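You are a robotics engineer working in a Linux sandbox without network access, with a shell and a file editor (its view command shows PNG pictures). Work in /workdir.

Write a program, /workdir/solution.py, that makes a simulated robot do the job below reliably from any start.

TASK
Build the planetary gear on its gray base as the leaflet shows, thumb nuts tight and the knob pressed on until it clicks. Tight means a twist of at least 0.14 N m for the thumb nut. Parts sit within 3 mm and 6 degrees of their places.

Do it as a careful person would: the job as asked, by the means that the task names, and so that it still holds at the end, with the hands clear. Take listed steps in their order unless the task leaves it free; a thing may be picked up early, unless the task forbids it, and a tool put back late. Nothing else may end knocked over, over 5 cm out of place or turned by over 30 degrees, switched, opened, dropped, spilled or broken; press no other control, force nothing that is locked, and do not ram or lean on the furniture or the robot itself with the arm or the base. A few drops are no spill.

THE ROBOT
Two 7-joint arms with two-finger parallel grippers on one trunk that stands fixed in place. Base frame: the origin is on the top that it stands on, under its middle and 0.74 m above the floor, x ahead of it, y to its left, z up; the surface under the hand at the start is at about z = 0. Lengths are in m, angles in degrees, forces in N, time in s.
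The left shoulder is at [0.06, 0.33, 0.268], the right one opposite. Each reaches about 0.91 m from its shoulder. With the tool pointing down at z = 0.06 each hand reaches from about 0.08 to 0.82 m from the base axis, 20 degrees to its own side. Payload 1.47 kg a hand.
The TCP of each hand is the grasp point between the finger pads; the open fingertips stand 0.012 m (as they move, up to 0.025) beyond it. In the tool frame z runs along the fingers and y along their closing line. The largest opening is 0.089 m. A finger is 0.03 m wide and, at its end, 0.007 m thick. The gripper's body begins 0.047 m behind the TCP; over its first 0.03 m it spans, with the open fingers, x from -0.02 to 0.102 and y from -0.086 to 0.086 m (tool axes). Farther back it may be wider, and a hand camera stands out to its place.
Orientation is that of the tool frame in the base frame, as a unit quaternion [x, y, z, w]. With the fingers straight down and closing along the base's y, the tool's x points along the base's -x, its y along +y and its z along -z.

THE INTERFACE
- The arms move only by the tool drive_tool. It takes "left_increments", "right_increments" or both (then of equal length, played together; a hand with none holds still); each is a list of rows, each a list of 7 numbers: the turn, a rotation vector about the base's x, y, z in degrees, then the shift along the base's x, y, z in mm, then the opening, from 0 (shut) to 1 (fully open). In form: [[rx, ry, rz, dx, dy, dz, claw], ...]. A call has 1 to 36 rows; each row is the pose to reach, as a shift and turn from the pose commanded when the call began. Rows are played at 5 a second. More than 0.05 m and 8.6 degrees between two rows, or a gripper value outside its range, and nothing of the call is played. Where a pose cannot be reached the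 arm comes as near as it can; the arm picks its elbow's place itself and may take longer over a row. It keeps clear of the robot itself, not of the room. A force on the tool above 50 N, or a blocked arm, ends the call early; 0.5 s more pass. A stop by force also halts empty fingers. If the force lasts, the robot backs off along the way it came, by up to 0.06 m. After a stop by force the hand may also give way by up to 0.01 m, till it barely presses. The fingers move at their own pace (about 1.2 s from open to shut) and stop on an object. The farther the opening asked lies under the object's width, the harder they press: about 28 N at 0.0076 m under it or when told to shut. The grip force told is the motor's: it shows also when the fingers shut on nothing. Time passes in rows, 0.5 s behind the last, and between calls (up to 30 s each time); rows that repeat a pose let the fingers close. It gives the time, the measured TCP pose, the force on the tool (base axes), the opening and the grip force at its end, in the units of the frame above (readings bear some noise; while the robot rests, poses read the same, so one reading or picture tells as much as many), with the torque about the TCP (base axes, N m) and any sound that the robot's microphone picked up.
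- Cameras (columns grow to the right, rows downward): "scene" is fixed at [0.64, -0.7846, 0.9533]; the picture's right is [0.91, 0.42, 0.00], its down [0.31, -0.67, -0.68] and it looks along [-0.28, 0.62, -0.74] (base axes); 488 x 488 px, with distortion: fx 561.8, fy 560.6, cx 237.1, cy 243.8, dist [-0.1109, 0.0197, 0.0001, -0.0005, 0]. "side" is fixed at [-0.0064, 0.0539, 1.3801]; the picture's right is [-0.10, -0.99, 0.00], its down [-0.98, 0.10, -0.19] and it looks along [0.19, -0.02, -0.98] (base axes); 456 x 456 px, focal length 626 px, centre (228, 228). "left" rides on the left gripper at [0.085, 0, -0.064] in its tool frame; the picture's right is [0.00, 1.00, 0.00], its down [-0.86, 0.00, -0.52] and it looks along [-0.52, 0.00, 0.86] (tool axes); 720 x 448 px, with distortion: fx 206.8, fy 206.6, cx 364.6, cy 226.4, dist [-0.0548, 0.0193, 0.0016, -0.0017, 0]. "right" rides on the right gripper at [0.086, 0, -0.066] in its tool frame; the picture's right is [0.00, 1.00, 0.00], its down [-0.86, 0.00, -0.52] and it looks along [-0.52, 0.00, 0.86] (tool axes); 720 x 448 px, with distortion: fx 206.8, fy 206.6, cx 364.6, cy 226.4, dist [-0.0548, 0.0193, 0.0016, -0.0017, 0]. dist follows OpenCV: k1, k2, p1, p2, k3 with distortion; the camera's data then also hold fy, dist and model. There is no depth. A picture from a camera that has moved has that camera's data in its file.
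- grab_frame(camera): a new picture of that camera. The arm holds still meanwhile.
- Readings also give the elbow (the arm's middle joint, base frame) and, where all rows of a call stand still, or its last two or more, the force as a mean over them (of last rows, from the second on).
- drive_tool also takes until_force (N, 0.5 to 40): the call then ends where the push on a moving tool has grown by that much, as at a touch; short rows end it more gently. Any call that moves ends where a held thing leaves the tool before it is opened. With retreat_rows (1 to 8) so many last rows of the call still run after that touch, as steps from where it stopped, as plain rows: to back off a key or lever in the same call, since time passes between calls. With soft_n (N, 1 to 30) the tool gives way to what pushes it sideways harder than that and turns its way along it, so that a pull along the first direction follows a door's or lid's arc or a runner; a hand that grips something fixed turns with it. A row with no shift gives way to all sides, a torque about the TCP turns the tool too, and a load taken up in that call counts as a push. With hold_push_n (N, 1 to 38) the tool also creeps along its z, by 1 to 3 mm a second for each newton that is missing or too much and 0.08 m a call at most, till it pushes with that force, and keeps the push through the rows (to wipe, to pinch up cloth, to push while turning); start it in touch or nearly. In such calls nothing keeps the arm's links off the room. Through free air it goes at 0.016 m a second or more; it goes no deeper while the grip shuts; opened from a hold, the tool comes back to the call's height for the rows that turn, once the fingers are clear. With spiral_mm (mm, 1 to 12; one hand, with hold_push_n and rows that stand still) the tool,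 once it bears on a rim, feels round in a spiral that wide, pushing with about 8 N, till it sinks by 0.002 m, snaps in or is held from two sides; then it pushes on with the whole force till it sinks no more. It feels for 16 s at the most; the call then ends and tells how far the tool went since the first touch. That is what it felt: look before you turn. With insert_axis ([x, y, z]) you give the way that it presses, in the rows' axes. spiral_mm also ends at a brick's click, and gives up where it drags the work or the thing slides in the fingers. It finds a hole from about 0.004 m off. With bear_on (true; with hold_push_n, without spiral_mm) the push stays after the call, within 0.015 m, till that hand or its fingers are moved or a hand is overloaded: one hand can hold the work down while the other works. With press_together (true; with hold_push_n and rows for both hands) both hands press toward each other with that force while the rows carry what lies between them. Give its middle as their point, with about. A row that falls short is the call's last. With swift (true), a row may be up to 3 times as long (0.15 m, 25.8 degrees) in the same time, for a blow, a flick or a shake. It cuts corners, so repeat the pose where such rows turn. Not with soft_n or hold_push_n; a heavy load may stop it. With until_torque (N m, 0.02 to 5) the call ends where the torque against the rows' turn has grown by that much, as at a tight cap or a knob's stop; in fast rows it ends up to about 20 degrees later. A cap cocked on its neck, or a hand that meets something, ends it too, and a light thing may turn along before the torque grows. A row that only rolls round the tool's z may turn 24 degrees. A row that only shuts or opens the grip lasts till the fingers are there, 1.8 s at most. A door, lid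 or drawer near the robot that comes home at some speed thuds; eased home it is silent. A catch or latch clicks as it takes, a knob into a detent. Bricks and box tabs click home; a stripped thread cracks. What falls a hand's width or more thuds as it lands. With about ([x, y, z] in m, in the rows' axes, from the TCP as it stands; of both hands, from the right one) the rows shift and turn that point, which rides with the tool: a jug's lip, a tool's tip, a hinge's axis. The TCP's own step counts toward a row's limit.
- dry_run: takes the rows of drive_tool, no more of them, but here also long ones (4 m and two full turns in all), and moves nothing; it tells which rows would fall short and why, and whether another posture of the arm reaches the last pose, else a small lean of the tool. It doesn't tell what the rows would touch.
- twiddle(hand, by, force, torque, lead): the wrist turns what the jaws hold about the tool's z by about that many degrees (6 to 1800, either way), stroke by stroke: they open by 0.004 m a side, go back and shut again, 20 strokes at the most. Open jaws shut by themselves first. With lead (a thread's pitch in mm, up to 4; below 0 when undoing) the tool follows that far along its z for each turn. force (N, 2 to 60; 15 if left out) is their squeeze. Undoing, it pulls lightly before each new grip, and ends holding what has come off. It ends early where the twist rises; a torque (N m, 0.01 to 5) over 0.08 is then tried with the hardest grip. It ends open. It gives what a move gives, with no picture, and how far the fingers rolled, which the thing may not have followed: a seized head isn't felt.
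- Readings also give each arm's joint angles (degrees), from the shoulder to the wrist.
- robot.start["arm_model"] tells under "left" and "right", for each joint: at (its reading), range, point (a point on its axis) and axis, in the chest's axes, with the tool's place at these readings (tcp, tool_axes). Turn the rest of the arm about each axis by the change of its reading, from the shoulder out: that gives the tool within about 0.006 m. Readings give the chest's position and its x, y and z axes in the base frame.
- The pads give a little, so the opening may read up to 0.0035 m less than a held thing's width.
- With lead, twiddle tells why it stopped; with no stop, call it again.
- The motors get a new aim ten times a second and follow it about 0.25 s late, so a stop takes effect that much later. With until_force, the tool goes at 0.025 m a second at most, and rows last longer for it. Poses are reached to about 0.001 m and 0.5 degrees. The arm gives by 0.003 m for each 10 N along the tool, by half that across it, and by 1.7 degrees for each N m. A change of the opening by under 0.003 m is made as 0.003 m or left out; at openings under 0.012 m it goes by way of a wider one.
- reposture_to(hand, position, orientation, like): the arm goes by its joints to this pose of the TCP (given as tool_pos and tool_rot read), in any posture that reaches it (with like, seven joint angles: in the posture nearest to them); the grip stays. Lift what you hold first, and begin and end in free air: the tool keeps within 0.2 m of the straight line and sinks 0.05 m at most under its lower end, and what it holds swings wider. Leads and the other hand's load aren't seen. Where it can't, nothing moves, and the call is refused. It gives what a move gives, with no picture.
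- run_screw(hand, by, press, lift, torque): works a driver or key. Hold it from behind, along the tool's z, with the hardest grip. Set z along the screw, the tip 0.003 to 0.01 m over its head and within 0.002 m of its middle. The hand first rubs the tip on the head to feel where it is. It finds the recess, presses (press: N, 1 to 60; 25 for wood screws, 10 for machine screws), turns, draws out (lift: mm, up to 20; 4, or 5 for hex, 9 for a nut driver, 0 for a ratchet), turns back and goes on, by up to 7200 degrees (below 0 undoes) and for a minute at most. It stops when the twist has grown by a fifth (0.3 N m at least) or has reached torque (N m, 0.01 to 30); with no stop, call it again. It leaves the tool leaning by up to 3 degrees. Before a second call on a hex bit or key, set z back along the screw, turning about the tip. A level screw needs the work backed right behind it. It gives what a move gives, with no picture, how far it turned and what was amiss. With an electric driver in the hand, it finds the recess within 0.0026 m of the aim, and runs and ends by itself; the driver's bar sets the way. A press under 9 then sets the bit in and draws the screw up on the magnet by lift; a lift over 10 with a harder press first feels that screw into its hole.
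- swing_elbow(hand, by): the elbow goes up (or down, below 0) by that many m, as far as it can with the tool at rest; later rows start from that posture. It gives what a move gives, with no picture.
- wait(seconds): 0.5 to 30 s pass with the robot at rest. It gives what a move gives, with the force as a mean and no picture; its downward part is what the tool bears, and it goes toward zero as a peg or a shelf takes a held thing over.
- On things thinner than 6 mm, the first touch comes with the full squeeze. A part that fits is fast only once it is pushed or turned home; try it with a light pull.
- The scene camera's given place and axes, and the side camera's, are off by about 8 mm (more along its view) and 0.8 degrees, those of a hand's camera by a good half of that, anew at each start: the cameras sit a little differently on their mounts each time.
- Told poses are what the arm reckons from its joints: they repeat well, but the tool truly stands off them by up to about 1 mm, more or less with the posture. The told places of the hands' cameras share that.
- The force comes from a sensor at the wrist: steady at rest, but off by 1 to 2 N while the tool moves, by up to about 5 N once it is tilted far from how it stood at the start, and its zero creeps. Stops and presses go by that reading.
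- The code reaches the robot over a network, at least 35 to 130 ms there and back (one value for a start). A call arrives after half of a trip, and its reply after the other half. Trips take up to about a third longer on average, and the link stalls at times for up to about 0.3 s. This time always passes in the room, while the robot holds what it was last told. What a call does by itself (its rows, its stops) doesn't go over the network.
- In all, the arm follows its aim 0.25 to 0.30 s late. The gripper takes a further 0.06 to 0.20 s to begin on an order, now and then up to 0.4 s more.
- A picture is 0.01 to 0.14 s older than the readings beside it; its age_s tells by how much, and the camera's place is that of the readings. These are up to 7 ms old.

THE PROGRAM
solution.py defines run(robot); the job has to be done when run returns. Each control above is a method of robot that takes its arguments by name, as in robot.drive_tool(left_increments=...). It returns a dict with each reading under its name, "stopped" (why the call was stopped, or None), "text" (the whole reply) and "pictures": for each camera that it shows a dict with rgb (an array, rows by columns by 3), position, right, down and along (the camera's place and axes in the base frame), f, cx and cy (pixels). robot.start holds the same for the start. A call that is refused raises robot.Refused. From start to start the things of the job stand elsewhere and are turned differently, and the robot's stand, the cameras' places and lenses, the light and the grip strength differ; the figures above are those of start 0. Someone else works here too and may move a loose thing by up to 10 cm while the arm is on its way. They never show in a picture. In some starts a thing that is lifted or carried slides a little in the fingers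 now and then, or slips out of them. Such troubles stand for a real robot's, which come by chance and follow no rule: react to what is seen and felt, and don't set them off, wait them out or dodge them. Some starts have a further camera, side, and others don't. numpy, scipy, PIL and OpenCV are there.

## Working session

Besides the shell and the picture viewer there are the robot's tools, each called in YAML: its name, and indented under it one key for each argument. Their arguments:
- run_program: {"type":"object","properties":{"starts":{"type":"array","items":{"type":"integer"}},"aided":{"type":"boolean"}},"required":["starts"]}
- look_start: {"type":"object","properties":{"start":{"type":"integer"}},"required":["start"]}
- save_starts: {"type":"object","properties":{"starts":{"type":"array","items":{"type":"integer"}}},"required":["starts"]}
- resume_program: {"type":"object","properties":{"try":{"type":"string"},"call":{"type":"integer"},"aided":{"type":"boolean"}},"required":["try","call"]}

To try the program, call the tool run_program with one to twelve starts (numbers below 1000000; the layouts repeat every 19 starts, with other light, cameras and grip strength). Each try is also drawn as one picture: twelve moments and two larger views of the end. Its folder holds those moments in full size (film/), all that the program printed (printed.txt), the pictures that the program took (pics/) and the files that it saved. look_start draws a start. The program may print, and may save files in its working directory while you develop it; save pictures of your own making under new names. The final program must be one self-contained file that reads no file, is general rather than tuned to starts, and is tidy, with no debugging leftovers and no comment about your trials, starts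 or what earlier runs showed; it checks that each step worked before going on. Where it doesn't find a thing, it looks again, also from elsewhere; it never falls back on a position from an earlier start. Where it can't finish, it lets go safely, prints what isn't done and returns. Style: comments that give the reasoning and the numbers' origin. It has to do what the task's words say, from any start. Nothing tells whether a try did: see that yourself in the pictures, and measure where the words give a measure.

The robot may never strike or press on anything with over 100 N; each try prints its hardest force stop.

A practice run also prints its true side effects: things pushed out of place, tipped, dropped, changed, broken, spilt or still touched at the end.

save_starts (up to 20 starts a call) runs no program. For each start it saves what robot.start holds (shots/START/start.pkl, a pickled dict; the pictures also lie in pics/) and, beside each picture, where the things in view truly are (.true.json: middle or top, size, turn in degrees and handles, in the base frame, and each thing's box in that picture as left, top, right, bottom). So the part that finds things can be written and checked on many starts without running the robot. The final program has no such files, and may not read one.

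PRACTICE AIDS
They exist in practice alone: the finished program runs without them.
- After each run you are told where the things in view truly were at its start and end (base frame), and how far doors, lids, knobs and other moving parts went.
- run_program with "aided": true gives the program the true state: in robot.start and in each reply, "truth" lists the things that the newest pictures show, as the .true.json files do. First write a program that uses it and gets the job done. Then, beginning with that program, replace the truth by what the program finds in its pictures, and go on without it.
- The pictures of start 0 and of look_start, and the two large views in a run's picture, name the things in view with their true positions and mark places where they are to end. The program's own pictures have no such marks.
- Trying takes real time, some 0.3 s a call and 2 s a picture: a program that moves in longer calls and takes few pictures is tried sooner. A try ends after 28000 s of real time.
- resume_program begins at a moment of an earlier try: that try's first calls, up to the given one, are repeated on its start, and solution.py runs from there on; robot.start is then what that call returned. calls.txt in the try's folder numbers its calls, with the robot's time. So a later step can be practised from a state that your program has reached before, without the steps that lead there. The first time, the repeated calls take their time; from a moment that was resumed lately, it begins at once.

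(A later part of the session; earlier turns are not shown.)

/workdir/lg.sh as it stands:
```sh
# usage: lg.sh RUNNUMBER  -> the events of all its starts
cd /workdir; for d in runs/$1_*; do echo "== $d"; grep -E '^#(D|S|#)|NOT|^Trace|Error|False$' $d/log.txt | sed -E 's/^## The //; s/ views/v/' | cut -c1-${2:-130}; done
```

run_program:
  starts: [78,66,70,71,79,64,62,63]
  aided: true

```text
start 78: the program ran to its end; ended at 4703 s after 1262 calls; force stops 0; side effects: none; picture: runs/036_start78/film.png
truly, at the start (base frame, m): ball bearing middle [0.45, 0.216, 0.006], turned -40.0 degrees; planet pin middle [0.387, 0.129, 0.029], turned -90.0 degrees; flanged bushing middle [0.471, 0.404, 0.01], turned 0.0 degrees; planet gear middle [0.362, -0.067, 0.01], turned 18.0 degrees; tall spacer middle [0.536, -0.066, 0.013], turned 81.0 degrees; planet pin middle [0.387, 0.089, 0.029], turned -90.0 degrees; flanged bushing middle [0.195, 0.035, 0.01], turned -80.0 degrees; planet gear middle [0.485, 0.003, 0.01], turned -11.0 degrees; tall spacer middle [0.452, 0.458, 0.013], turned 2.0 degrees; planet pin middle [0.387, 0.049, 0.029], turned -90.0 degrees; flanged bushing middle [0.317, 0.122, 0.01], turned -2.0 degrees; planet gear middle [0.131, 0.262, 0.01], turned -162.0 degrees; tall spacer middle [0.231, 0.069, 0.013], turned 155.0 degrees; sun gear middle [0.246, 0.151, 0.032], turned 35.0 degrees; ring gear middle [0.169, 0.506, 0.009], turned -135.0 degrees; carrier plate middle [0.343, 0.541, 0.009], turned -105.0 degrees
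truly, at the end (base frame, m): ball bearing middle [0.315, 0.28, 0.017], turned -22.0 degrees; planet pin middle [0.298, 0.251, 0.029], turned -92.0 degrees; flanged bushing middle [0.298, 0.309, 0.028], turned -31.0 degrees; planet gear middle [0.298, 0.31, 0.032], turned 70.0 degrees; tall spacer middle [0.536, -0.066, 0.013], turned 81.0 degrees; planet pin middle [0.298, 0.309, 0.029], turned -28.0 degrees; flanged bushing middle [0.298, 0.251, 0.028], turned -36.0 degrees; planet gear middle [0.348, 0.28, 0.032], turned -48.0 degrees; tall spacer middle [0.452, 0.458, 0.013], turned 2.0 degrees; planet pin middle [0.348, 0.28, 0.029], turned -135.0 degrees; flanged bushing middle [0.348, 0.28, 0.028], turned -16.0 degrees; planet gear middle [0.297, 0.251, 0.032], turned -121.0 degrees; tall spacer middle [0.231, 0.069, 0.013], turned 155.0 degrees; sun gear middle [0.29, -0.077, 0.012], turned 108.0 degrees; ring gear middle [0.169, 0.506, 0.009], turned -135.0 degrees; carrier plate middle [0.343, 0.541, 0.009], turned -105.0 degrees
The planet gear: no hand can get at it.
The planet gear: no hand can get at it.
The sun gear: it slipped out of the fingers.
The sun gear: it is no longer where it was seen.
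Stopped: the sun gear could not be built in. Not done: sun gear, ring gear, spacer, spacer

start 66: the program ran to its end; ended at 1608 s after 759 calls; force stops 0; side effects: none; picture: runs/036_start66/film.png
truly, at the start (base frame, m): ball bearing middle [0.3, 0.102, 0.006], turned -54.0 degrees; planet pin middle [0.432, 0.245, 0.029], turned -90.0 degrees; flanged bushing middle [0.499, 0.439, 0.01], turned -105.0 degrees; planet gear middle [0.179, 0.376, 0.01], turned 38.0 degrees; tall spacer middle [0.461, 0.362, 0.013], turned 92.0 degrees; planet pin middle [0.432, 0.205, 0.029], turned -90.0 degrees; flanged bushing middle [0.212, 0.066, 0.01], turned -104.0 degrees; planet gear middle [0.192, 0.227, 0.01], turned -92.0 degrees; tall spacer middle [0.495, 0.476, 0.013], turned -13.0 degrees; planet pin middle [0.433, 0.165, 0.029], turned -90.0 degrees; flanged bushing middle [0.516, 0.11, 0.01], turned -77.0 degrees; planet gear middle [0.209, 0.008, 0.01], turned -18.0 degrees; tall spacer middle [0.364, 0.182, 0.013], turned -90.0 degrees; sun gear middle [0.325, 0.049, 0.032], turned -13.0 degrees; ring gear middle [0.111, 0.53, 0.009], turned -52.0 degrees; carrier plate middle [0.489, 0.628, 0.009], turned -130.0 degrees
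truly, at the end (base frame, m): ball bearing middle [0.314, 0.38, 0.017], turned -47.0 degrees; planet pin middle [0.298, 0.351, 0.029], turned -100.0 degrees; flanged bushing middle [0.298, 0.351, 0.028], turned -159.0 degrees; planet gear middle [0.298, 0.409, 0.032], turned 22.0 degrees; tall spacer middle [0.276, 0.38, 0.031], turned 127.0 degrees; planet pin middle [0.297, 0.409, 0.029], turned -44.0 degrees; flanged bushing middle [0.297, 0.409, 0.028], turned -47.0 degrees; planet gear middle [0.297, 0.351, 0.032], turned -50.0 degrees; tall spacer middle [0.333, 0.413, 0.031], turned 84.0 degrees; planet pin middle [0.348, 0.38, 0.029], turned 27.0 degrees; flanged bushing middle [0.348, 0.38, 0.028], turned 23.0 degrees; planet gear middle [0.348, 0.38, 0.032], turned 120.0 degrees; tall spacer middle [0.333, 0.347, 0.031], turned -79.0 degrees; sun gear middle [0.314, 0.38, 0.044], turned 31.0 degrees; ring gear middle [0.314, 0.38, 0.027], turned -121.0 degrees; carrier plate middle [0.316, 0.383, 0.052], turned 150.0 degrees
The bushing: it is no longer where it was seen.
The spacer: it slipped out of the fingers.
The carrier: it slipped out of the fingers.
The carrier: it is no longer where it was seen.
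The planetary gear is built.

start 70: the program ran to its end; ended at 1393 s after 575 calls; force stops 0; side effects: none; picture: runs/036_start70/film.png
truly, at the start (base frame, m): ball bearing middle [0.482, -0.214, 0.006], turned -72.0 degrees; planet pin middle [0.363, -0.017, 0.029], turned -90.0 degrees; flanged bushing middle [0.556, -0.147, 0.01], turned -138.0 degrees; planet gear middle [0.221, -0.197, 0.01], turned 145.0 degrees; tall spacer middle [0.208, -0.02, 0.013], turned -112.0 degrees; planet pin middle [0.363, -0.057, 0.029], turned -90.0 degrees; flanged bushing middle [0.126, 0.047, 0.01], turned 74.0 degrees; planet gear middle [0.417, -0.214, 0.01], turned -96.0 degrees; tall spacer middle [0.441, 0.139, 0.013], turned -162.0 degrees; planet pin middle [0.363, -0.097, 0.029], turned -90.0 degrees; flanged bushing middle [0.214, -0.066, 0.01], turned -134.0 degrees; planet gear middle [0.147, 0.22, 0.01], turned -145.0 degrees; tall spacer middle [0.316, -0.106, 0.013], turned 106.0 degrees; sun gear middle [0.471, 0.197, 0.032], turned 71.0 degrees; ring gear middle [0.271, 0.38, 0.009], turned 40.0 degrees; carrier plate middle [0.475, 0.373, 0.009], turned 86.0 degrees
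truly, at the end (base frame, m): ball bearing middle [0.314, 0.129, 0.017], turned -83.0 degrees; planet pin middle [0.297, 0.1, 0.029], turned -75.0 degrees; flanged bushing middle [0.298, 0.1, 0.028], turned -65.0 degrees; planet gear middle [0.297, 0.158, 0.032], turned -143.0 degrees; tall spacer middle [0.334, 0.097, 0.031], turned -97.0 degrees; planet pin middle [0.297, 0.159, 0.029], turned 8.0 degrees; flanged bushing middle [0.348, 0.13, 0.028], turned 12.0 degrees; planet gear middle [0.298, 0.1, 0.032], turned -70.0 degrees; tall spacer middle [0.334, 0.162, 0.031], turned 167.0 degrees; planet pin middle [0.348, 0.13, 0.029], turned -112.0 degrees; planet gear middle [0.347, 0.129, 0.032], turned -142.0 degrees; tall spacer middle [0.276, 0.129, 0.031], turned 69.0 degrees; sun gear middle [0.314, 0.129, 0.044], turned 59.0 degrees; ring gear middle [0.315, 0.129, 0.027], turned -33.0 degrees; carrier plate middle [0.316, 0.126, 0.052], turned 30.0 degrees; thumb nut middle [0.333, 0.097, 0.061], turned 83.0 degrees
The spacer: it doesn't seem to sit in its place.
The planetary gear is built.

start 71: the program ran to its end; ended at 1950 s after 932 calls; force stops 0; side effects: none; picture: runs/036_start71/film.png
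truly, at the start (base frame, m): ball bearing middle [0.397, -0.173, 0.006], turned -159.0 degrees; planet pin middle [0.398, 0.012, 0.029], turned -73.0 degrees; flanged bushing middle [0.3, -0.103, 0.01], turned -180.0 degrees; planet gear middle [0.137, 0.191, 0.01], turned -114.0 degrees; tall spacer middle [0.313, 0.016, 0.013], turned 130.0 degrees; planet pin middle [0.41, -0.026, 0.029], turned -73.0 degrees; flanged bushing middle [0.235, -0.206, 0.01], turned 81.0 degrees; planet gear middle [0.315, -0.161, 0.01], turned 109.0 degrees; tall spacer middle [0.199, 0.122, 0.013], turned 59.0 degrees; planet pin middle [0.421, -0.064, 0.029], turned -73.0 degrees; flanged bushing middle [0.49, -0.023, 0.01], turned 91.0 degrees; planet gear middle [0.12, -0.093, 0.01], turned 141.0 degrees; tall spacer middle [0.259, 0.007, 0.013], turned 149.0 degrees; sun gear middle [0.245, -0.139, 0.032], turned 85.0 degrees; ring gear middle [0.287, 0.457, 0.009], turned 151.0 degrees; carrier plate middle [0.454, 0.367, 0.009], turned 174.0 degrees
truly, at the end (base frame, m): ball bearing middle [0.315, 0.18, 0.017], turned 31.0 degrees; planet pin middle [0.298, 0.151, 0.029], turned -58.0 degrees; flanged bushing middle [0.299, 0.151, 0.028], turned -119.0 degrees; planet gear middle [0.349, 0.18, 0.032], turned -161.0 degrees; tall spacer middle [0.334, 0.147, 0.031], turned 129.0 degrees; planet pin middle [0.298, 0.209, 0.029], turned -1.0 degrees; flanged bushing middle [0.298, 0.209, 0.028], turned 155.0 degrees; planet gear middle [0.298, 0.209, 0.032], turned 176.0 degrees; tall spacer middle [0.334, 0.213, 0.031], turned 126.0 degrees; planet pin middle [0.349, 0.18, 0.029], turned -117.0 degrees; flanged bushing middle [0.349, 0.18, 0.028], turned 120.0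 degrees; planet gear middle [0.299, 0.151, 0.032], turned 177.0 degrees; tall spacer middle [0.278, 0.18, 0.031], turned 180.0 degrees; sun gear middle [0.315, 0.18, 0.044], turned 139.0 degrees; ring gear middle [0.316, 0.18, 0.027], turned 72.0 degrees; carrier plate middle [0.317, 0.183, 0.052], turned 150.0 degrees
The thumb nut: it slipped out of the fingers.
The thumb nut: it slipped out of the fingers.
The thumb nut: the hand met something on its way down.
The thumb nut: the fingers didn't get down beside it.
The thumb nut: the fingers didn't get down beside it.
The planetary gear is built.

start 79: the program ran to its end; ended at 1595 s after 671 calls; force stops 0; side effects: none; picture: runs/036_start79/film.png
truly, at the start (base frame, m): ball bearing middle [0.511, 0.026, 0.006], turned -115.0 degrees; planet pin middle [0.397, 0.053, 0.029], turned -73.0 degrees; flanged bushing middle [0.235, -0.137, 0.01], turned 167.0 degrees; planet gear middle [0.549, -0.17, 0.01], turned -149.0 degrees; tall spacer middle [0.171, -0.14, 0.013], turned -105.0 degrees; planet pin middle [0.409, 0.015, 0.029], turned -73.0 degrees; flanged bushing middle [0.145, 0.12, 0.01], turned 46.0 degrees; planet gear middle [0.099, 0.026, 0.01], turned 120.0 degrees; tall spacer middle [0.415, -0.133, 0.013], turned 17.0 degrees; planet pin middle [0.42, -0.024, 0.029], turned -73.0 degrees; flanged bushing middle [0.49, -0.038, 0.01], turned 77.0 degrees; planet gear middle [0.437, 0.168, 0.01], turned 179.0 degrees; tall spacer middle [0.528, 0.109, 0.013], turned -106.0 degrees; sun gear middle [0.331, -0.205, 0.032], turned 43.0 degrees; ring gear middle [0.279, 0.449, 0.009], turned 121.0 degrees; carrier plate middle [0.444, 0.388, 0.009], turned 174.0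 degrees
truly, at the end (base frame, m): ball bearing middle [0.315, 0.18, 0.017], turned 12.0 degrees; planet pin middle [0.298, 0.151, 0.029], turned -61.0 degrees; flanged bushing middle [0.298, 0.209, 0.028], turned -115.0 degrees; planet gear middle [0.298, 0.209, 0.032], turned -146.0 degrees; tall spacer middle [0.277, 0.18, 0.031], turned -56.0 degrees; planet pin middle [0.298, 0.209, 0.029], turned 5.0 degrees; flanged bushing middle [0.298, 0.15, 0.028], turned 92.0 degrees; planet gear middle [0.349, 0.18, 0.032], turned 22.0 degrees; tall spacer middle [0.334, 0.213, 0.031], turned 74.0 degrees; planet pin middle [0.349, 0.18, 0.029], turned -119.0 degrees; flanged bushing middle [0.349, 0.18, 0.028], turned 59.0 degrees; planet gear middle [0.298, 0.15, 0.032], turned 167.0 degrees; tall spacer middle [0.334, 0.147, 0.031], turned -75.0 degrees; sun gear middle [0.315, 0.18, 0.044], turned 3.0 degrees; ring gear middle [0.315, 0.18, 0.027], turned 43.0 degrees; carrier plate middle [0.317, 0.183, 0.052], turned 150.0 degrees
The sun gear: things no longer stand where they were seen.
The spacer: it doesn't seem to sit in its place.
The thumb nut: no hand can get at it.
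The thumb nut: no hand can get at it.
The planetary gear is built.

start 64: the program ran to its end; ended at 1418 s after 575 calls; force stops 0; side effects: none; picture: runs/036_start64/film.png
truly, at the start (base frame, m): ball bearing middle [0.58, -0.167, 0.006], turned -31.0 degrees; planet pin middle [0.452, 0.034, 0.029], turned -110.0 degrees; flanged bushing middle [0.14, 0.182, 0.01], turned -12.0 degrees; planet gear middle [0.159, 0.096, 0.01], turned 145.0 degrees; tall spacer middle [0.139, -0.016, 0.013], turned -69.0 degrees; planet pin middle [0.438, -0.004, 0.029], turned -110.0 degrees; flanged bushing middle [0.484, 0.314, 0.01], turned -107.0 degrees; planet gear middle [0.25, -0.05, 0.01], turned 120.0 degrees; tall spacer middle [0.413, -0.233, 0.013], turned 175.0 degrees; planet pin middle [0.424, -0.041, 0.029], turned -110.0 degrees; flanged bushing middle [0.509, 0.114, 0.01], turned -43.0 degrees; planet gear middle [0.247, 0.038, 0.01], turned -48.0 degrees; tall spacer middle [0.431, -0.183, 0.013], turned -176.0 degrees; sun gear middle [0.287, -0.167, 0.032], turned -80.0 degrees; ring gear middle [0.238, 0.384, 0.009], turned -13.0 degrees; carrier plate middle [0.484, 0.415, 0.009], turned 31.0 degrees
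truly, at the end (base frame, m): ball bearing middle [0.314, 0.18, 0.017], turned -2.0 degrees; planet pin middle [0.298, 0.151, 0.029], turned -101.0 degrees; planet gear middle [0.297, 0.151, 0.032], turned -166.0 degrees; tall spacer middle [0.334, 0.213, 0.031], turned -8.0 degrees; flanged bushing middle [0.297, 0.209, 0.028], turned -67.0 degrees; planet gear middle [0.297, 0.209, 0.032], turned 148.0 degrees; tall spacer middle [0.276, 0.18, 0.031], turned -150.0 degrees; planet pin middle [0.348, 0.18, 0.029], turned -138.0 degrees; flanged bushing middle [0.298, 0.151, 0.028], turned -13.0 degrees; planet gear middle [0.348, 0.18, 0.032], turned -44.0 degrees; tall spacer middle [0.334, 0.147, 0.031], turned -141.0 degrees; sun gear middle [0.314, 0.18, 0.044], turned -64.0 degrees; ring gear middle [0.314, 0.18, 0.027], turned 1.0 degrees; carrier plate middle [0.311, 0.18, 0.052], turned -90.0 degrees; thumb nut middle [0.333, 0.147, 0.061], turned -82.0 degrees; thumb nut middle [0.276, 0.18, 0.061], turned -84.0 degrees
The bushing: it slipped out of the fingers.
The spacer: it doesn't seem to sit in its place.
The planetary gear is built.

start 62: the program ran to its end; ended at 1517 s after 716 calls; force stops 0; side effects: none; picture: runs/036_start62/film.png
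truly, at the start (base frame, m): ball bearing middle [0.064, 0.073, 0.006], turned -24.0 degrees; planet pin middle [0.379, 0.111, 0.029], turned -90.0 degrees; flanged bushing middle [0.321, 0.078, 0.01], turned 19.0 degrees; planet gear middle [0.262, 0.142, 0.01], turned 41.0 degrees; tall spacer middle [0.505, 0.335, 0.013], turned -178.0 degrees; planet pin middle [0.379, 0.071, 0.029], turned -90.0 degrees; flanged bushing middle [0.421, -0.118, 0.01], turned 167.0 degrees; planet gear middle [0.286, -0.099, 0.01], turned -35.0 degrees; tall spacer middle [0.111, 0.135, 0.013], turned -108.0 degrees; planet pin middle [0.379, 0.031, 0.029], turned -90.0 degrees; flanged bushing middle [0.278, 0.02, 0.01], turned -56.0 degrees; planet gear middle [0.46, 0.01, 0.01], turned -155.0 degrees; tall spacer middle [0.494, -0.096, 0.013], turned 135.0 degrees; sun gear middle [0.496, 0.263, 0.032], turned 91.0 degrees; ring gear middle [0.215, 0.519, 0.009], turned 77.0 degrees; carrier plate middle [0.393, 0.472, 0.009], turned -143.0 degrees
truly, at the end (base frame, m): planet pin middle [0.298, 0.252, 0.029], turned -91.0 degrees; flanged bushing middle [0.298, 0.252, 0.028], turned 50.0 degrees; planet gear middle [0.298, 0.252, 0.032], turned 73.0 degrees; tall spacer middle [0.334, 0.247, 0.031], turned 95.0 degrees; planet pin middle [0.298, 0.31, 0.029], turned -15.0 degrees; flanged bushing middle [0.348, 0.281, 0.028], turned 154.0 degrees; planet gear middle [0.348, 0.281, 0.032], turned -22.0 degrees; tall spacer middle [0.277, 0.281, 0.031], turned -53.0 degrees; planet pin middle [0.348, 0.281, 0.029], turned -136.0 degrees; flanged bushing middle [0.298, 0.31, 0.028], turned 3.0 degrees; planet gear middle [0.297, 0.31, 0.032], turned -118.0 degrees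; tall spacer middle [0.334, 0.314, 0.031], turned -165.0 degrees; sun gear middle [0.314, 0.281, 0.044], turned 149.0 degrees; ring gear middle [0.315, 0.281, 0.027], turned 9.0 degrees; carrier plate middle [0.316, 0.284, 0.052], turned 150.0 degrees; thumb nut middle [0.334, 0.313, 0.061], turned -47.0 degrees
The planetary gear is built.

start 63: the program ran to its end; ended at 2732 s after 1032 calls; force stops 0; side effects: none; picture: runs/036_start63/film.png
truly, at the start (base frame, m): ball bearing middle [0.166, -0.012, 0.006], turned -12.0 degrees; planet pin middle [0.388, -0.1, 0.029], turned -89.0 degrees; flanged bushing middle [0.184, -0.194, 0.01], turned -141.0 degrees; planet gear middle [0.355, -0.366, 0.01], turned -10.0 degrees; tall spacer middle [0.459, -0.06, 0.013], turned 114.0 degrees; planet pin middle [0.389, -0.14, 0.029], turned -89.0 degrees; flanged bushing middle [0.516, -0.098, 0.01], turned -174.0 degrees; planet gear middle [0.163, -0.084, 0.01], turned -8.0 degrees; tall spacer middle [0.325, -0.116, 0.013], turned 112.0 degrees; planet pin middle [0.39, -0.18, 0.029], turned -89.0 degrees; flanged bushing middle [0.211, 0.119, 0.01], turned -154.0 degrees; planet gear middle [0.417, -0.368, 0.01], turned 6.0 degrees; tall spacer middle [0.473, -0.162, 0.013], turned -134.0 degrees; sun gear middle [0.161, -0.285, 0.032], turned -23.0 degrees; ring gear middle [0.236, 0.268, 0.009], turned 102.0 degrees; carrier plate middle [0.408, 0.311, 0.009], turned -141.0 degrees
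truly, at the end (base frame, m): ball bearing middle [0.314, 0.03, 0.017], turned 4.0 degrees; planet pin middle [0.298, 0.001, 0.029], turned -58.0 degrees; flanged bushing middle [0.298, 0.0, 0.028], turned -131.0 degrees; planet gear middle [0.298, 0.001, 0.032], turned 30.0 degrees; tall spacer middle [0.334, 0.063, 0.031], turned 82.0 degrees; planet pin middle [0.298, 0.059, 0.029], turned 3.0 degrees; flanged bushing middle [0.298, 0.059, 0.028], turned -106.0 degrees; planet gear middle [0.348, 0.03, 0.032], turned 3.0 degrees; tall spacer middle [0.334, -0.003, 0.031], turned 121.0 degrees; planet pin middle [0.348, 0.03, 0.029], turned -103.0 degrees; flanged bushing middle [0.348, 0.03, 0.028], turned -171.0 degrees; planet gear middle [0.299, 0.059, 0.032], turned 74.0 degrees; tall spacer middle [0.276, 0.03, 0.031], turned -138.0 degrees; sun gear middle [0.314, 0.03, 0.044], turned -67.0 degrees; ring gear middle [0.316, 0.029, 0.027], turned 104.0 degrees; carrier plate middle [0.316, 0.033, 0.052], turned 150.0 degrees
The thumb nut: it slipped out of the fingers.
The knob: things no longer stand where they were seen.
The knob: it is no longer where it was seen.
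The knob: no hand can get at it.
The knob: no hand can get at it.
The planetary gear is built.
```

```bash
cd /workdir; sh lg.sh 036 128 | sed -E 's/ yaw -?[0-9]+//g; s/TRUE/T/; s/tilt /t/g'
```

```text
== runs/036_start62
planetary gear is built.
== runs/036_start63
#B 1.9 m0.56 False
bushing: the base seems to have moved.
bushing: it slipped out of the fingers.
#S bush pic 60 at [480 61] 4v 4s [479.2 62.3 10.0] t0 m0.53 T [0.8 -0.3 0.0] t0
thumb nut: it slipped out of the fingers.
#S thum pic 136 at [458 -251] 4v 2s [457.0 -250.9 11.0] t0 m0.65 
knob: things no longer stand where they were seen.
#S knob pic 173 at [576 -105] 4v 6s [573.4 -147.5 14.8] t90 m0.23 
#S knob pic 177 at [314 30] 4v 44s [365.4 37.0 43.3] t67 m0.35 
#S knob pic 181 at [185 -380] 4v 5s [247.2 -461.2 14.7] t90 m0.23 
#S knob pic 185 at [345 -380] 4v 6s [337.9 -445.8 14.8] t90 m0.33 
#S knob pic 189 at [500 -380] 4v 4s [481.2 -478.1 14.8] t90 m0.21 
#S knob pic 193 at [500 -160] 4v 5s [586.2 -130.9 11.0] t0 m0.26 
#S knob pic 197 at [345 -160] 4v 21s [342.0 -46.9 32.1] t63 m0.21 
#S knob pic 201 at [185 -160] 4v 9s [250.7 -36.4 33.2] t93 m0.18 
#S knob pic 205 at [185 60] 4v 26s [236.6 43.9 35.5] t113 m0.20 
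#S knob pic 209 at [345 60] 4v 46s [317.0 108.0 27.7] t77 m0.39 
knob: it is no longer where it was seen.
#S knob pic 214 at [317 108] 4v 34s [362.8 38.2 58.3] t71 m0.30 
#S knob pic 230 at [576 -105] 4v 7s [617.3 -155.5 14.7] t91 m0.23 
#S knob pic 234 at [314 30] 4v 48s [365.3 37.2 43.2] t67 m0.32 
#S knob pic 238 at [185 -380] 4v 5s [239.2 -488.1 14.7] t91 m0.24 
#S knob pic 242 at [345 -380] 4v 6s [344.9 -445.8 14.8] t90 m0.35 
#S knob pic 246 at [500 -380] 4v 4s [464.5 -469.8 14.8] t90 m0.22 
#S knob pic 250 at [500 -160] 4v 6s [565.9 -108.6 14.8] t90 m0.24 
#S knob pic 254 at [345 -160] 4v 22s [338.8 -44.6 27.3] t64 m0.20 
#S knob pic 258 at [185 -160] 4v 9s [250.9 -36.3 33.2] t93 m0.18 
#S knob pic 262 at [185 60] 4v 27s [268.6 54.9 41.9] t47 m0.21 
#S knob pic 266 at [345 60] 4v 43s [302.6 102.5 47.0] t82 m0.22 
#S knob pic 270 at [500 60] 4v 18s [390.8 27.9 28.6] t113 m0.27 
#S knob pic 274 at [500 280] 4v 3s [587.4 194.3 14.7] t91 m0.42 
knob: no hand can get at it.
#S knob pic 290 at [587 183] 4v 5s [664.4 221.3 14.8] t90 m0.20 
#S knob pic 294 at [576 -105] 4v 6s [617.2 -155.9 14.7] t91 m0.25 
#S knob pic 298 at [314 30] 4v 42s [364.8 33.9 44.4] t67 m0.32 
#S knob pic 302 at [185 -380] 4v 5s [265.9 -447.0 15.2] t88 m0.26 
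#S knob pic 306 at [345 -380] 4v 6s [337.5 -445.8 14.8] t90 m0.34 
#S knob pic 310 at [500 -380] 4v 4s [481.5 -478.0 14.8] t90 m0.22 
#S knob pic 314 at [500 -160] 4v 5s [586.1 -130.5 11.0] t0 m0.24 
#S knob pic 318 at [345 -160] 4v 19s [339.1 -49.2 28.8] t116 m0.21 
#S knob pic 322 at [185 -160] 4v 8s [258.3 -43.0 35.2] t91 m0.14 
#S knob pic 326 at [185 60] 4v 22s [248.3 31.5 47.9] t66 m0.23 
#S knob pic 330 at [345 60] 4v 40s [305.1 83.7 52.5] t70 m0.26 
#S knob pic 334 at [500 60] 4v 18s [599.5 15.5 14.9] t90 m0.28 
#S knob pic 338 at [500 280] 4v 4s [587.2 194.2 14.7] t91 m0.42 
knob: no hand can get at it.
planetary gear is built.
== runs/036_start64
bushing: it slipped out of the fingers.
#S bush pic 58 at [358 458] 4v 3s [386.2 397.6 8.2] t104 m0.43 T [-0.2 0.4 -0.2] t104
#S bush pic 63 at [359 460] 4v 2s [359.1 458.6 10.0] t0 m0.55 T [-0.1 0.4 0.0] t0
#C spac pic 108 [0.0 0.0 0.1] m0.30 [-0.0 -0.0 2.5] m0.36 NOT T [-0.4 0.4 0.0] t0
spacer: it doesn't seem to sit in its place.
#S spac pic 112 at [334 147] 4v 17s [334.4 146.8 32.7] t2 m0.44 T [-0.4 0.2 -1.7] t0
planetary gear is built.
== runs/036_start66
bushing: it is no longer where it was seen.
#S bush pic 76 at [210 66] 4v 2s [154.7 12.1 10.0] t0 m0.63 T [1.3 0.9 -0.0] t0
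spacer: it slipped out of the fingers.
#S spac pic 115 at [493 474] 4v 2s [492.4 475.3 13.0] t0 m0.72 T [1.6 0.7 -0.0] t0
carrier: it slipped out of the fingers.
#S carr pic 135 at [313 380] 4v 25s [226.4 299.4 16.7] t9 m0.22 T [1.6 2.6 4.3] t18
carrier: it is no longer where it was seen.
#S carr pic 153 at [223 301] 4v 7s [225.0 298.8 21.2] t17 m0.56 T [3.0 3.2 -0.2] t18
planetary gear is built.
== runs/036_start70
#C spac pic 111 [-0.0 -0.1 -0.5] m0.28 [-0.0 -0.0 24.9] m0.36 NOT T [0.5 1.4 0.0] t0
spacer: it doesn't seem to sit in its place.
#S spac pic 115 at [333 96] 4v 16s [333.5 95.6 32.5] t0 m0.46 T [0.5 1.4 -1.5] t0
planetary gear is built.
== runs/036_start71
bushing: it slipped out of the fingers.
#S bush pic 109 at [491 -23] 4v 3s [492.4 -24.2 10.0] t0 m0.47 T [-1.4 1.2 0.0] t0
thumb nut: it slipped out of the fingers.
#S thum pic 173 at [440 234] 4v 3s [481.6 263.8 11.0] t180 m0.61 
#S thum pic 178 at [211 -140] 4v 3s [210.8 -139.4 10.4] t86 m0.37 
thumb nut: it slipped out of the fingers.
#S thum pic 193 at [493 174] 4v 3s [528.9 228.9 10.4] t86 m0.39 
thumb nut: the hand met something on its way down.
thumb nut: the fingers didn't get down beside it.
#S thum pic 198 at [529 229] 4v 3s [529.0 228.8 10.3] t86 m0.38 
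thumb nut: the fingers didn't get down beside it.
#S thum pic 203 at [529 229] 4v 3s [529.0 228.8 10.4] t86 m0.37 
#S thum pic 208 at [209 -134] 4v 3s [212.1 -136.9 10.4] t86 m0.39 
planetary gear is built.
== runs/036_start78
planet gear: no hand can get at it.
planet gear: no hand can get at it.
sun gear: it slipped out of the fingers.
#S sun  pic 101 at [245 150] 4v 125s [305.2 180.0 13.8] t106 m0.19 T [-11.2 -5.0 -0.8] t106
#S sun  pic 117 at [314 280] 4v 238s [292.2 177.2 13.3] t107 m0.21 T [1.8 -2.2 -0.3] t106
#S sun  pic 121 at [500 -130] 4v 21s [468.5 -196.8 13.3] t107 m0.16 T [-174.5 371.8 -0.3] t106
#S sun  pic 125 at [185 -130] 4v 18s [248.8 -190.1 13.2] t107 m0.16 T [45.2 365.1 -0.2] t106
#S sun  pic 129 at [345 -130] 4v 25s [256.7 -170.1 13.3] t107 m0.18 T [37.3 345.1 -0.3] t106
#S sun  pic 133 at [500 90] 4v 35s [368.9 69.1 5.1] t106 m0.21 T [-74.9 105.9 7.9] t106
#S sun  pic 137 at [345 90] 4v 65s [292.4 174.8 13.2] t107 m0.25 T [1.6 0.2 -0.2] t106
#S sun  pic 141 at [185 90] 4v 28s [292.5 175.3 13.2] t107 m0.39 T [1.5 -0.3 -0.2] t106
#S sun  pic 146 at [288 -76] 4v 25s [286.0 -81.7 13.3] t107 m0.18 T [4.0 4.7 -1.3] t106
#S sun  pic 162 at [314 280] 4v 269s [314.0 345.3 27.2] t91 m0.18 T [-24.0 -422.3 -15.2] t106
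#S sun  pic 166 at [500 -130] 4v 25s [469.3 -196.1 13.2] t107 m0.18 T [-179.3 119.1 -1.2] t106
#S sun  pic 170 at [185 -130] 4v 26s [210.2 -240.6 13.3] t107 m0.14 T [79.8 163.6 -1.3] t106
#S sun  pic 174 at [345 -130] 4v 35s [259.9 -170.1 13.2] t107 m0.19 T [30.1 93.1 -1.2] t106
#S sun  pic 178 at [500 90] 4v 41s [597.4 132.7 13.4] t107 m0.17 T [-307.4 -209.7 -1.4] t106
#S sun  pic 182 at [345 90] 4v 69s [394.5 33.5 25.2] t105 m0.18 T [-104.5 -110.5 -13.2] t106
#S sun  pic 186 at [185 90] 4v 27s [249.9 216.8 25.3] t96 m0.11 T [40.1 -293.8 -13.3] t106
#S sun  pic 190 at [185 310] 4v 136s [293.6 378.1 12.4] t94 m0.17 T [-3.6 -455.1 -0.4] t106
#S sun  pic 194 at [345 310] 4v 240s [290.2 212.1 41.1] t48 m0.24 T [-0.2 -289.1 -29.1] t106
#S sun  pic 198 at [500 310] 4v 87s [389.6 237.5 16.1] t50 m0.19 T [-99.6 -314.5 -4.1] t106
#S sun  pic 202 at [500 530] 4v 25s [583.5 417.1 27.7] t38 m0.16 T [-293.5 -494.1 -15.7] t106
#S sun  pic 206 at [345 530] 4v 26s [392.7 497.7 6.8] t101 m0.14 T [-102.7 -574.7 5.2] t106
#S sun  pic 210 at [185 530] 4v 32s [300.2 547.3 13.3] t107 m0.14 T [-10.2 -624.3 -1.3] t106
#S sun  pic 226 at [314 280] 4v 285s [314.5 345.4 34.6] t91 m0.20 T [-24.5 -422.4 -22.6] t106
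#S sun  pic 230 at [500 -130] 4v 26s [473.6 -195.8 13.3] t107 m0.22 T [-183.6 118.8 -1.3] t106
#S sun  pic 234 at [185 -130] 4v 29s [275.4 -95.2 13.3] t107 m0.15 T [14.6 18.2 -1.3] t106
#S sun  pic 238 at [345 -130] 4v 37s [303.9 -72.9 13.2] t107 m0.21 T [-13.9 -4.1 -1.2] t106
#S sun  pic 242 at [500 90] 4v 42s [368.4 124.2 4.2] t106 m0.23 T [-78.4 -201.2 7.8] t106
#S sun  pic 246 at [345 90] 4v 76s [293.4 212.2 37.4] t65 m0.15 T [-3.4 -289.2 -25.4] t106
#S sun  pic 250 at [185 90] 4v 30s [249.2 219.0 24.4] t97 m0.13 T [40.8 -296.0 -12.4] t106
#S sun  pic 254 at [185 310] 4v 163s [255.1 317.1 28.1] t115 m0.16 T [34.9 -394.1 -16.1] t106
#S sun  pic 258 at [345 310] 4v 270s [374.9 304.2 22.2] t119 m0.23 T [-84.9 -381.2 -10.2] t106
#S sun  pic 262 at [500 310] 4v 88s [382.2 236.5 38.8] t132 m0.26 T [-92.2 -313.5 -26.8] t106
#S sun  pic 266 at [500 530] 4v 26s [362.3 566.3 11.9] t105 m0.17 T [-72.3 -643.3 0.1] t106
#S sun  pic 270 at [345 530] 4v 26s [326.7 477.4 5.7] t104 m0.14 T [-36.7 -554.4 6.3] t106
#S sun  pic 274 at [185 530] 4v 33s [165.1 484.3 13.2] t107 m0.11 T [124.9 -561.3 -1.2] t106
#S sun  pic 290 at [314 280] 4v 278s [397.7 294.7 32.8] t88 m0.15 T [-107.7 -371.7 -20.8] t106
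#S sun  pic 294 at [500 -130] 4v 25s [473.1 -196.2 13.3] t107 m0.21 T [-183.1 119.2 -1.3] t106
#S sun  pic 298 at [185 -130] 4v 29s [210.5 -247.1 13.3] t107 m0.14 T [79.5 170.1 -1.3] t106
#S sun  pic 302 at [345 -130] 4v 38s [290.3 -54.8 13.3] t107 m0.22 T [-0.3 -22.2 -1.3] t106
#S sun  pic 306 at [500 90] 4v 44s [368.6 89.0 3.9] t106 m0.22 T [-78.6 -166.0 8.1] t106
#S sun  pic 310 at [345 90] 4v 75s [394.7 11.3 24.9] t105 m0.16 T [-104.7 -88.3 -12.9] t106
#S sun  pic 314 at [185 90] 4v 31s [238.5 224.6 20.1] t55 m0.18 T [51.5 -301.6 -8.1] t106
#S sun  pic 318 at [185 310] 4v 161s [92.8 367.5 13.3] t107 m0.20 T [197.2 -444.5 -1.3] t106
#S sun  pic 322 at [345 310] 4v 257s [370.4 302.2 29.7] t119 m0.25 T [-80.4 -379.2 -17.7] t106
#S sun  pic 326 at [500 310] 4v 90s [386.0 266.8 24.1] t77 m0.22 T [-96.0 -343.8 -12.1] t106
#S sun  pic 330 at [500 530] 4v 26s [553.6 455.3 13.4] t107 m0.22 T [-263.6 -532.3 -1.4] t106
#S sun  pic 334 at [345 530] 4v 26s [282.2 521.8 7.4] t100 m0.16 T [7.8 -598.8 4.6] t106
#S sun  pic 338 at [185 530] 4v 32s [304.0 519.6 13.1] t107 m0.14 T [-14.0 -596.6 -1.1] t106
#S sun  pic 354 at [314 280] 4v 268s [304.9 293.9 52.2] t65 m0.14 T [-14.9 -370.9 -40.2] t106
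#S sun  pic 358 at [500 -130] 4v 22s [472.1 -196.4 13.2] t107 m0.20 T [-182.1 119.4 -1.2] t106
#S sun  pic 362 at [185 -130] 4v 26s [210.9 -264.6 13.2] t107 m0.18 T [79.1 187.6 -1.2] t106
#S sun  pic 366 at [345 -130] 4v 36s [291.3 -55.4 13.2] t107 m0.23 T [-1.3 -21.6 -1.2] t106
#S sun  pic 370 at [500 90] 4v 42s [596.9 132.6 13.3] t107 m0.17 T [-306.9 -209.6 -1.3] t106
#S sun  pic 374 at [345 90] 4v 73s [394.5 40.7 25.9] t106 m0.21 T [-104.5 -117.7 -13.9] t106
#S sun  pic 378 at [185 90] 4v 31s [75.6 3.4 27.6] t39 m0.11 T [214.4 -80.4 -15.6] t106
#S sun  pic 382 at [185 310] 4v 168s [91.8 367.7 13.2] t107 m0.17 T [198.2 -444.7 -1.2] t106
#S sun  pic 386 at [345 310] 4v 264s [368.9 299.4 33.2] t120 m0.25 T [-78.9 -376.4 -21.2] t106
#S sun  pic 390 at [500 310] 4v 89s [390.6 237.5 17.1] t50 m0.20 T [-100.6 -314.5 -5.1] t106
#S sun  pic 394 at [500 530] 4v 28s [590.2 470.9 13.2] t107 m0.16 T [-300.2 -547.9 -1.2] t106
#S sun  pic 398 at [345 530] 4v 27s [391.7 496.9 5.4] t103 m0.11 T [-101.7 -573.9 6.6] t106
#S sun  pic 402 at [185 530] 4v 34s [299.4 547.2 13.3] t107 m0.13 T [-9.4 -624.2 -1.3] t106
#S sun  pic 418 at [314 280] 4v 289s [320.3 345.3 26.9] t91 m0.19 T [-30.3 -422.3 -14.9] t106
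#S sun  pic 422 at [500 -130] 4v 25s [473.4 -196.1 13.4] t107 m0.22 T [-183.4 119.1 -1.4] t106
#S sun  pic 426 at [185 -130] 4v 29s [210.7 -243.9 13.3] t107 m0.15 T [79.3 166.9 -1.3] t106
#S sun  pic 430 at [345 -130] 4v 36s [258.2 -170.2 13.2] t107 m0.22 T [31.8 93.2 -1.2] t106
#S sun  pic 434 at [500 90] 4v 45s [589.7 194.3 13.3] t107 m0.18 T [-299.7 -271.3 -1.3] t106
#S sun  pic 438 at [345 90] 4v 72s [394.9 11.0 24.0] t105 m0.13 T [-104.9 -88.0 -12.0] t106
#S sun  pic 442 at [185 90] 4v 31s [249.6 217.2 24.2] t96 m0.12 T [40.4 -294.2 -12.2] t106
#S sun  pic 446 at [185 310] 4v 170s [303.2 264.5 53.6] t131 m0.18 T [-13.2 -341.5 -41.6] t106
#S sun  pic 450 at [345 310] 4v 274s [237.7 246.2 1.4] t131 m0.33 T [52.3 -323.2 10.6] t106
sun gear: it is no longer where it was seen.
#S sun  pic 455 at [238 246] 4v 237s [255.5 241.9 28.4] t117 m0.17 T [34.5 -318.9 -16.4] t106
#S sun  pic 471 at [314 280] 4v 299s [323.8 345.8 22.1] t91 m0.20 T [-33.8 -422.8 -10.1] t106
#S sun  pic 475 at [500 -130] 4v 24s [468.4 -196.6 13.2] t107 m0.18 T [-178.4 119.6 -1.2] t106
#S sun  pic 479 at [185 -130] 4v 28s [285.9 -81.2 13.2] t107 m0.17 T [4.1 4.2 -1.2] t106
#S sun  pic 483 at [345 -130] 4v 36s [259.9 -170.1 13.2] t107 m0.21 T [30.1 93.1 -1.2] t106
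#S sun  pic 487 at [500 90] 4v 44s [368.4 132.5 4.5] t106 m0.21 T [-78.4 -209.5 7.5] t106
#S sun  pic 491 at [345 90] 4v 77s [394.6 39.8 24.8] t106 m0.18 T [-104.6 -116.8 -12.8] t106
#S sun  pic 495 at [185 90] 4v 34s [245.0 177.4 13.7] t106 m0.13 T [45.0 -254.4 -1.7] t106
#S sun  pic 499 at [185 310] 4v 172s [91.3 368.2 13.1] t107 m0.16 T [198.7 -445.2 -1.1] t106
#S sun  pic 503 at [345 310] 4v 274s [307.7 260.5 46.9] t133 m0.22 T [-17.7 -337.5 -34.9] t106
#S sun  pic 507 at [500 310] 4v 82s [388.9 260.8 15.2] t50 m0.23 T [-98.9 -337.8 -3.2] t106
#S sun  pic 511 at [500 530] 4v 25s [566.3 440.8 13.2] t107 m0.18 T [-276.3 -517.8 -1.2] t106
#S sun  pic 515 at [345 530] 4v 26s [393.8 498.4 13.3] t107 m0.12 T [-103.8 -575.4 -1.3] t106
#S sun  pic 519 at [185 530] 4v 32s [293.2 522.9 13.2] t107 m0.17 T [-3.2 -599.9 -1.2] t106
## Stopped: the sun gear could not be built in. Not done: sun gear, ring gear, spacer, spacer, spacer, carrier, thumb nut, thumb
== runs/036_start79
sun gear: things no longer stand where they were seen.
#S sun  pic 93 at [331 -206] 4v 26s [242.0 -208.4 27.6] t38 m0.39 T [-1.0 -0.6 -0.6] t38
#C spac pic 115 [-0.0 -0.0 2.5] m0.37 [-0.0 -0.0 2.7] m0.37 NOT T [-0.3 0.9 -0.0] t0
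spacer: it doesn't seem to sit in its place.
#S spac pic 123 at [277 179] 4v 14s [277.5 178.8 33.4] t3 m0.52 T [-0.5 1.2 -2.4] t0
thumb nut: no hand can get at it.
thumb nut: no hand can get at it.
planetary gear is built.
```

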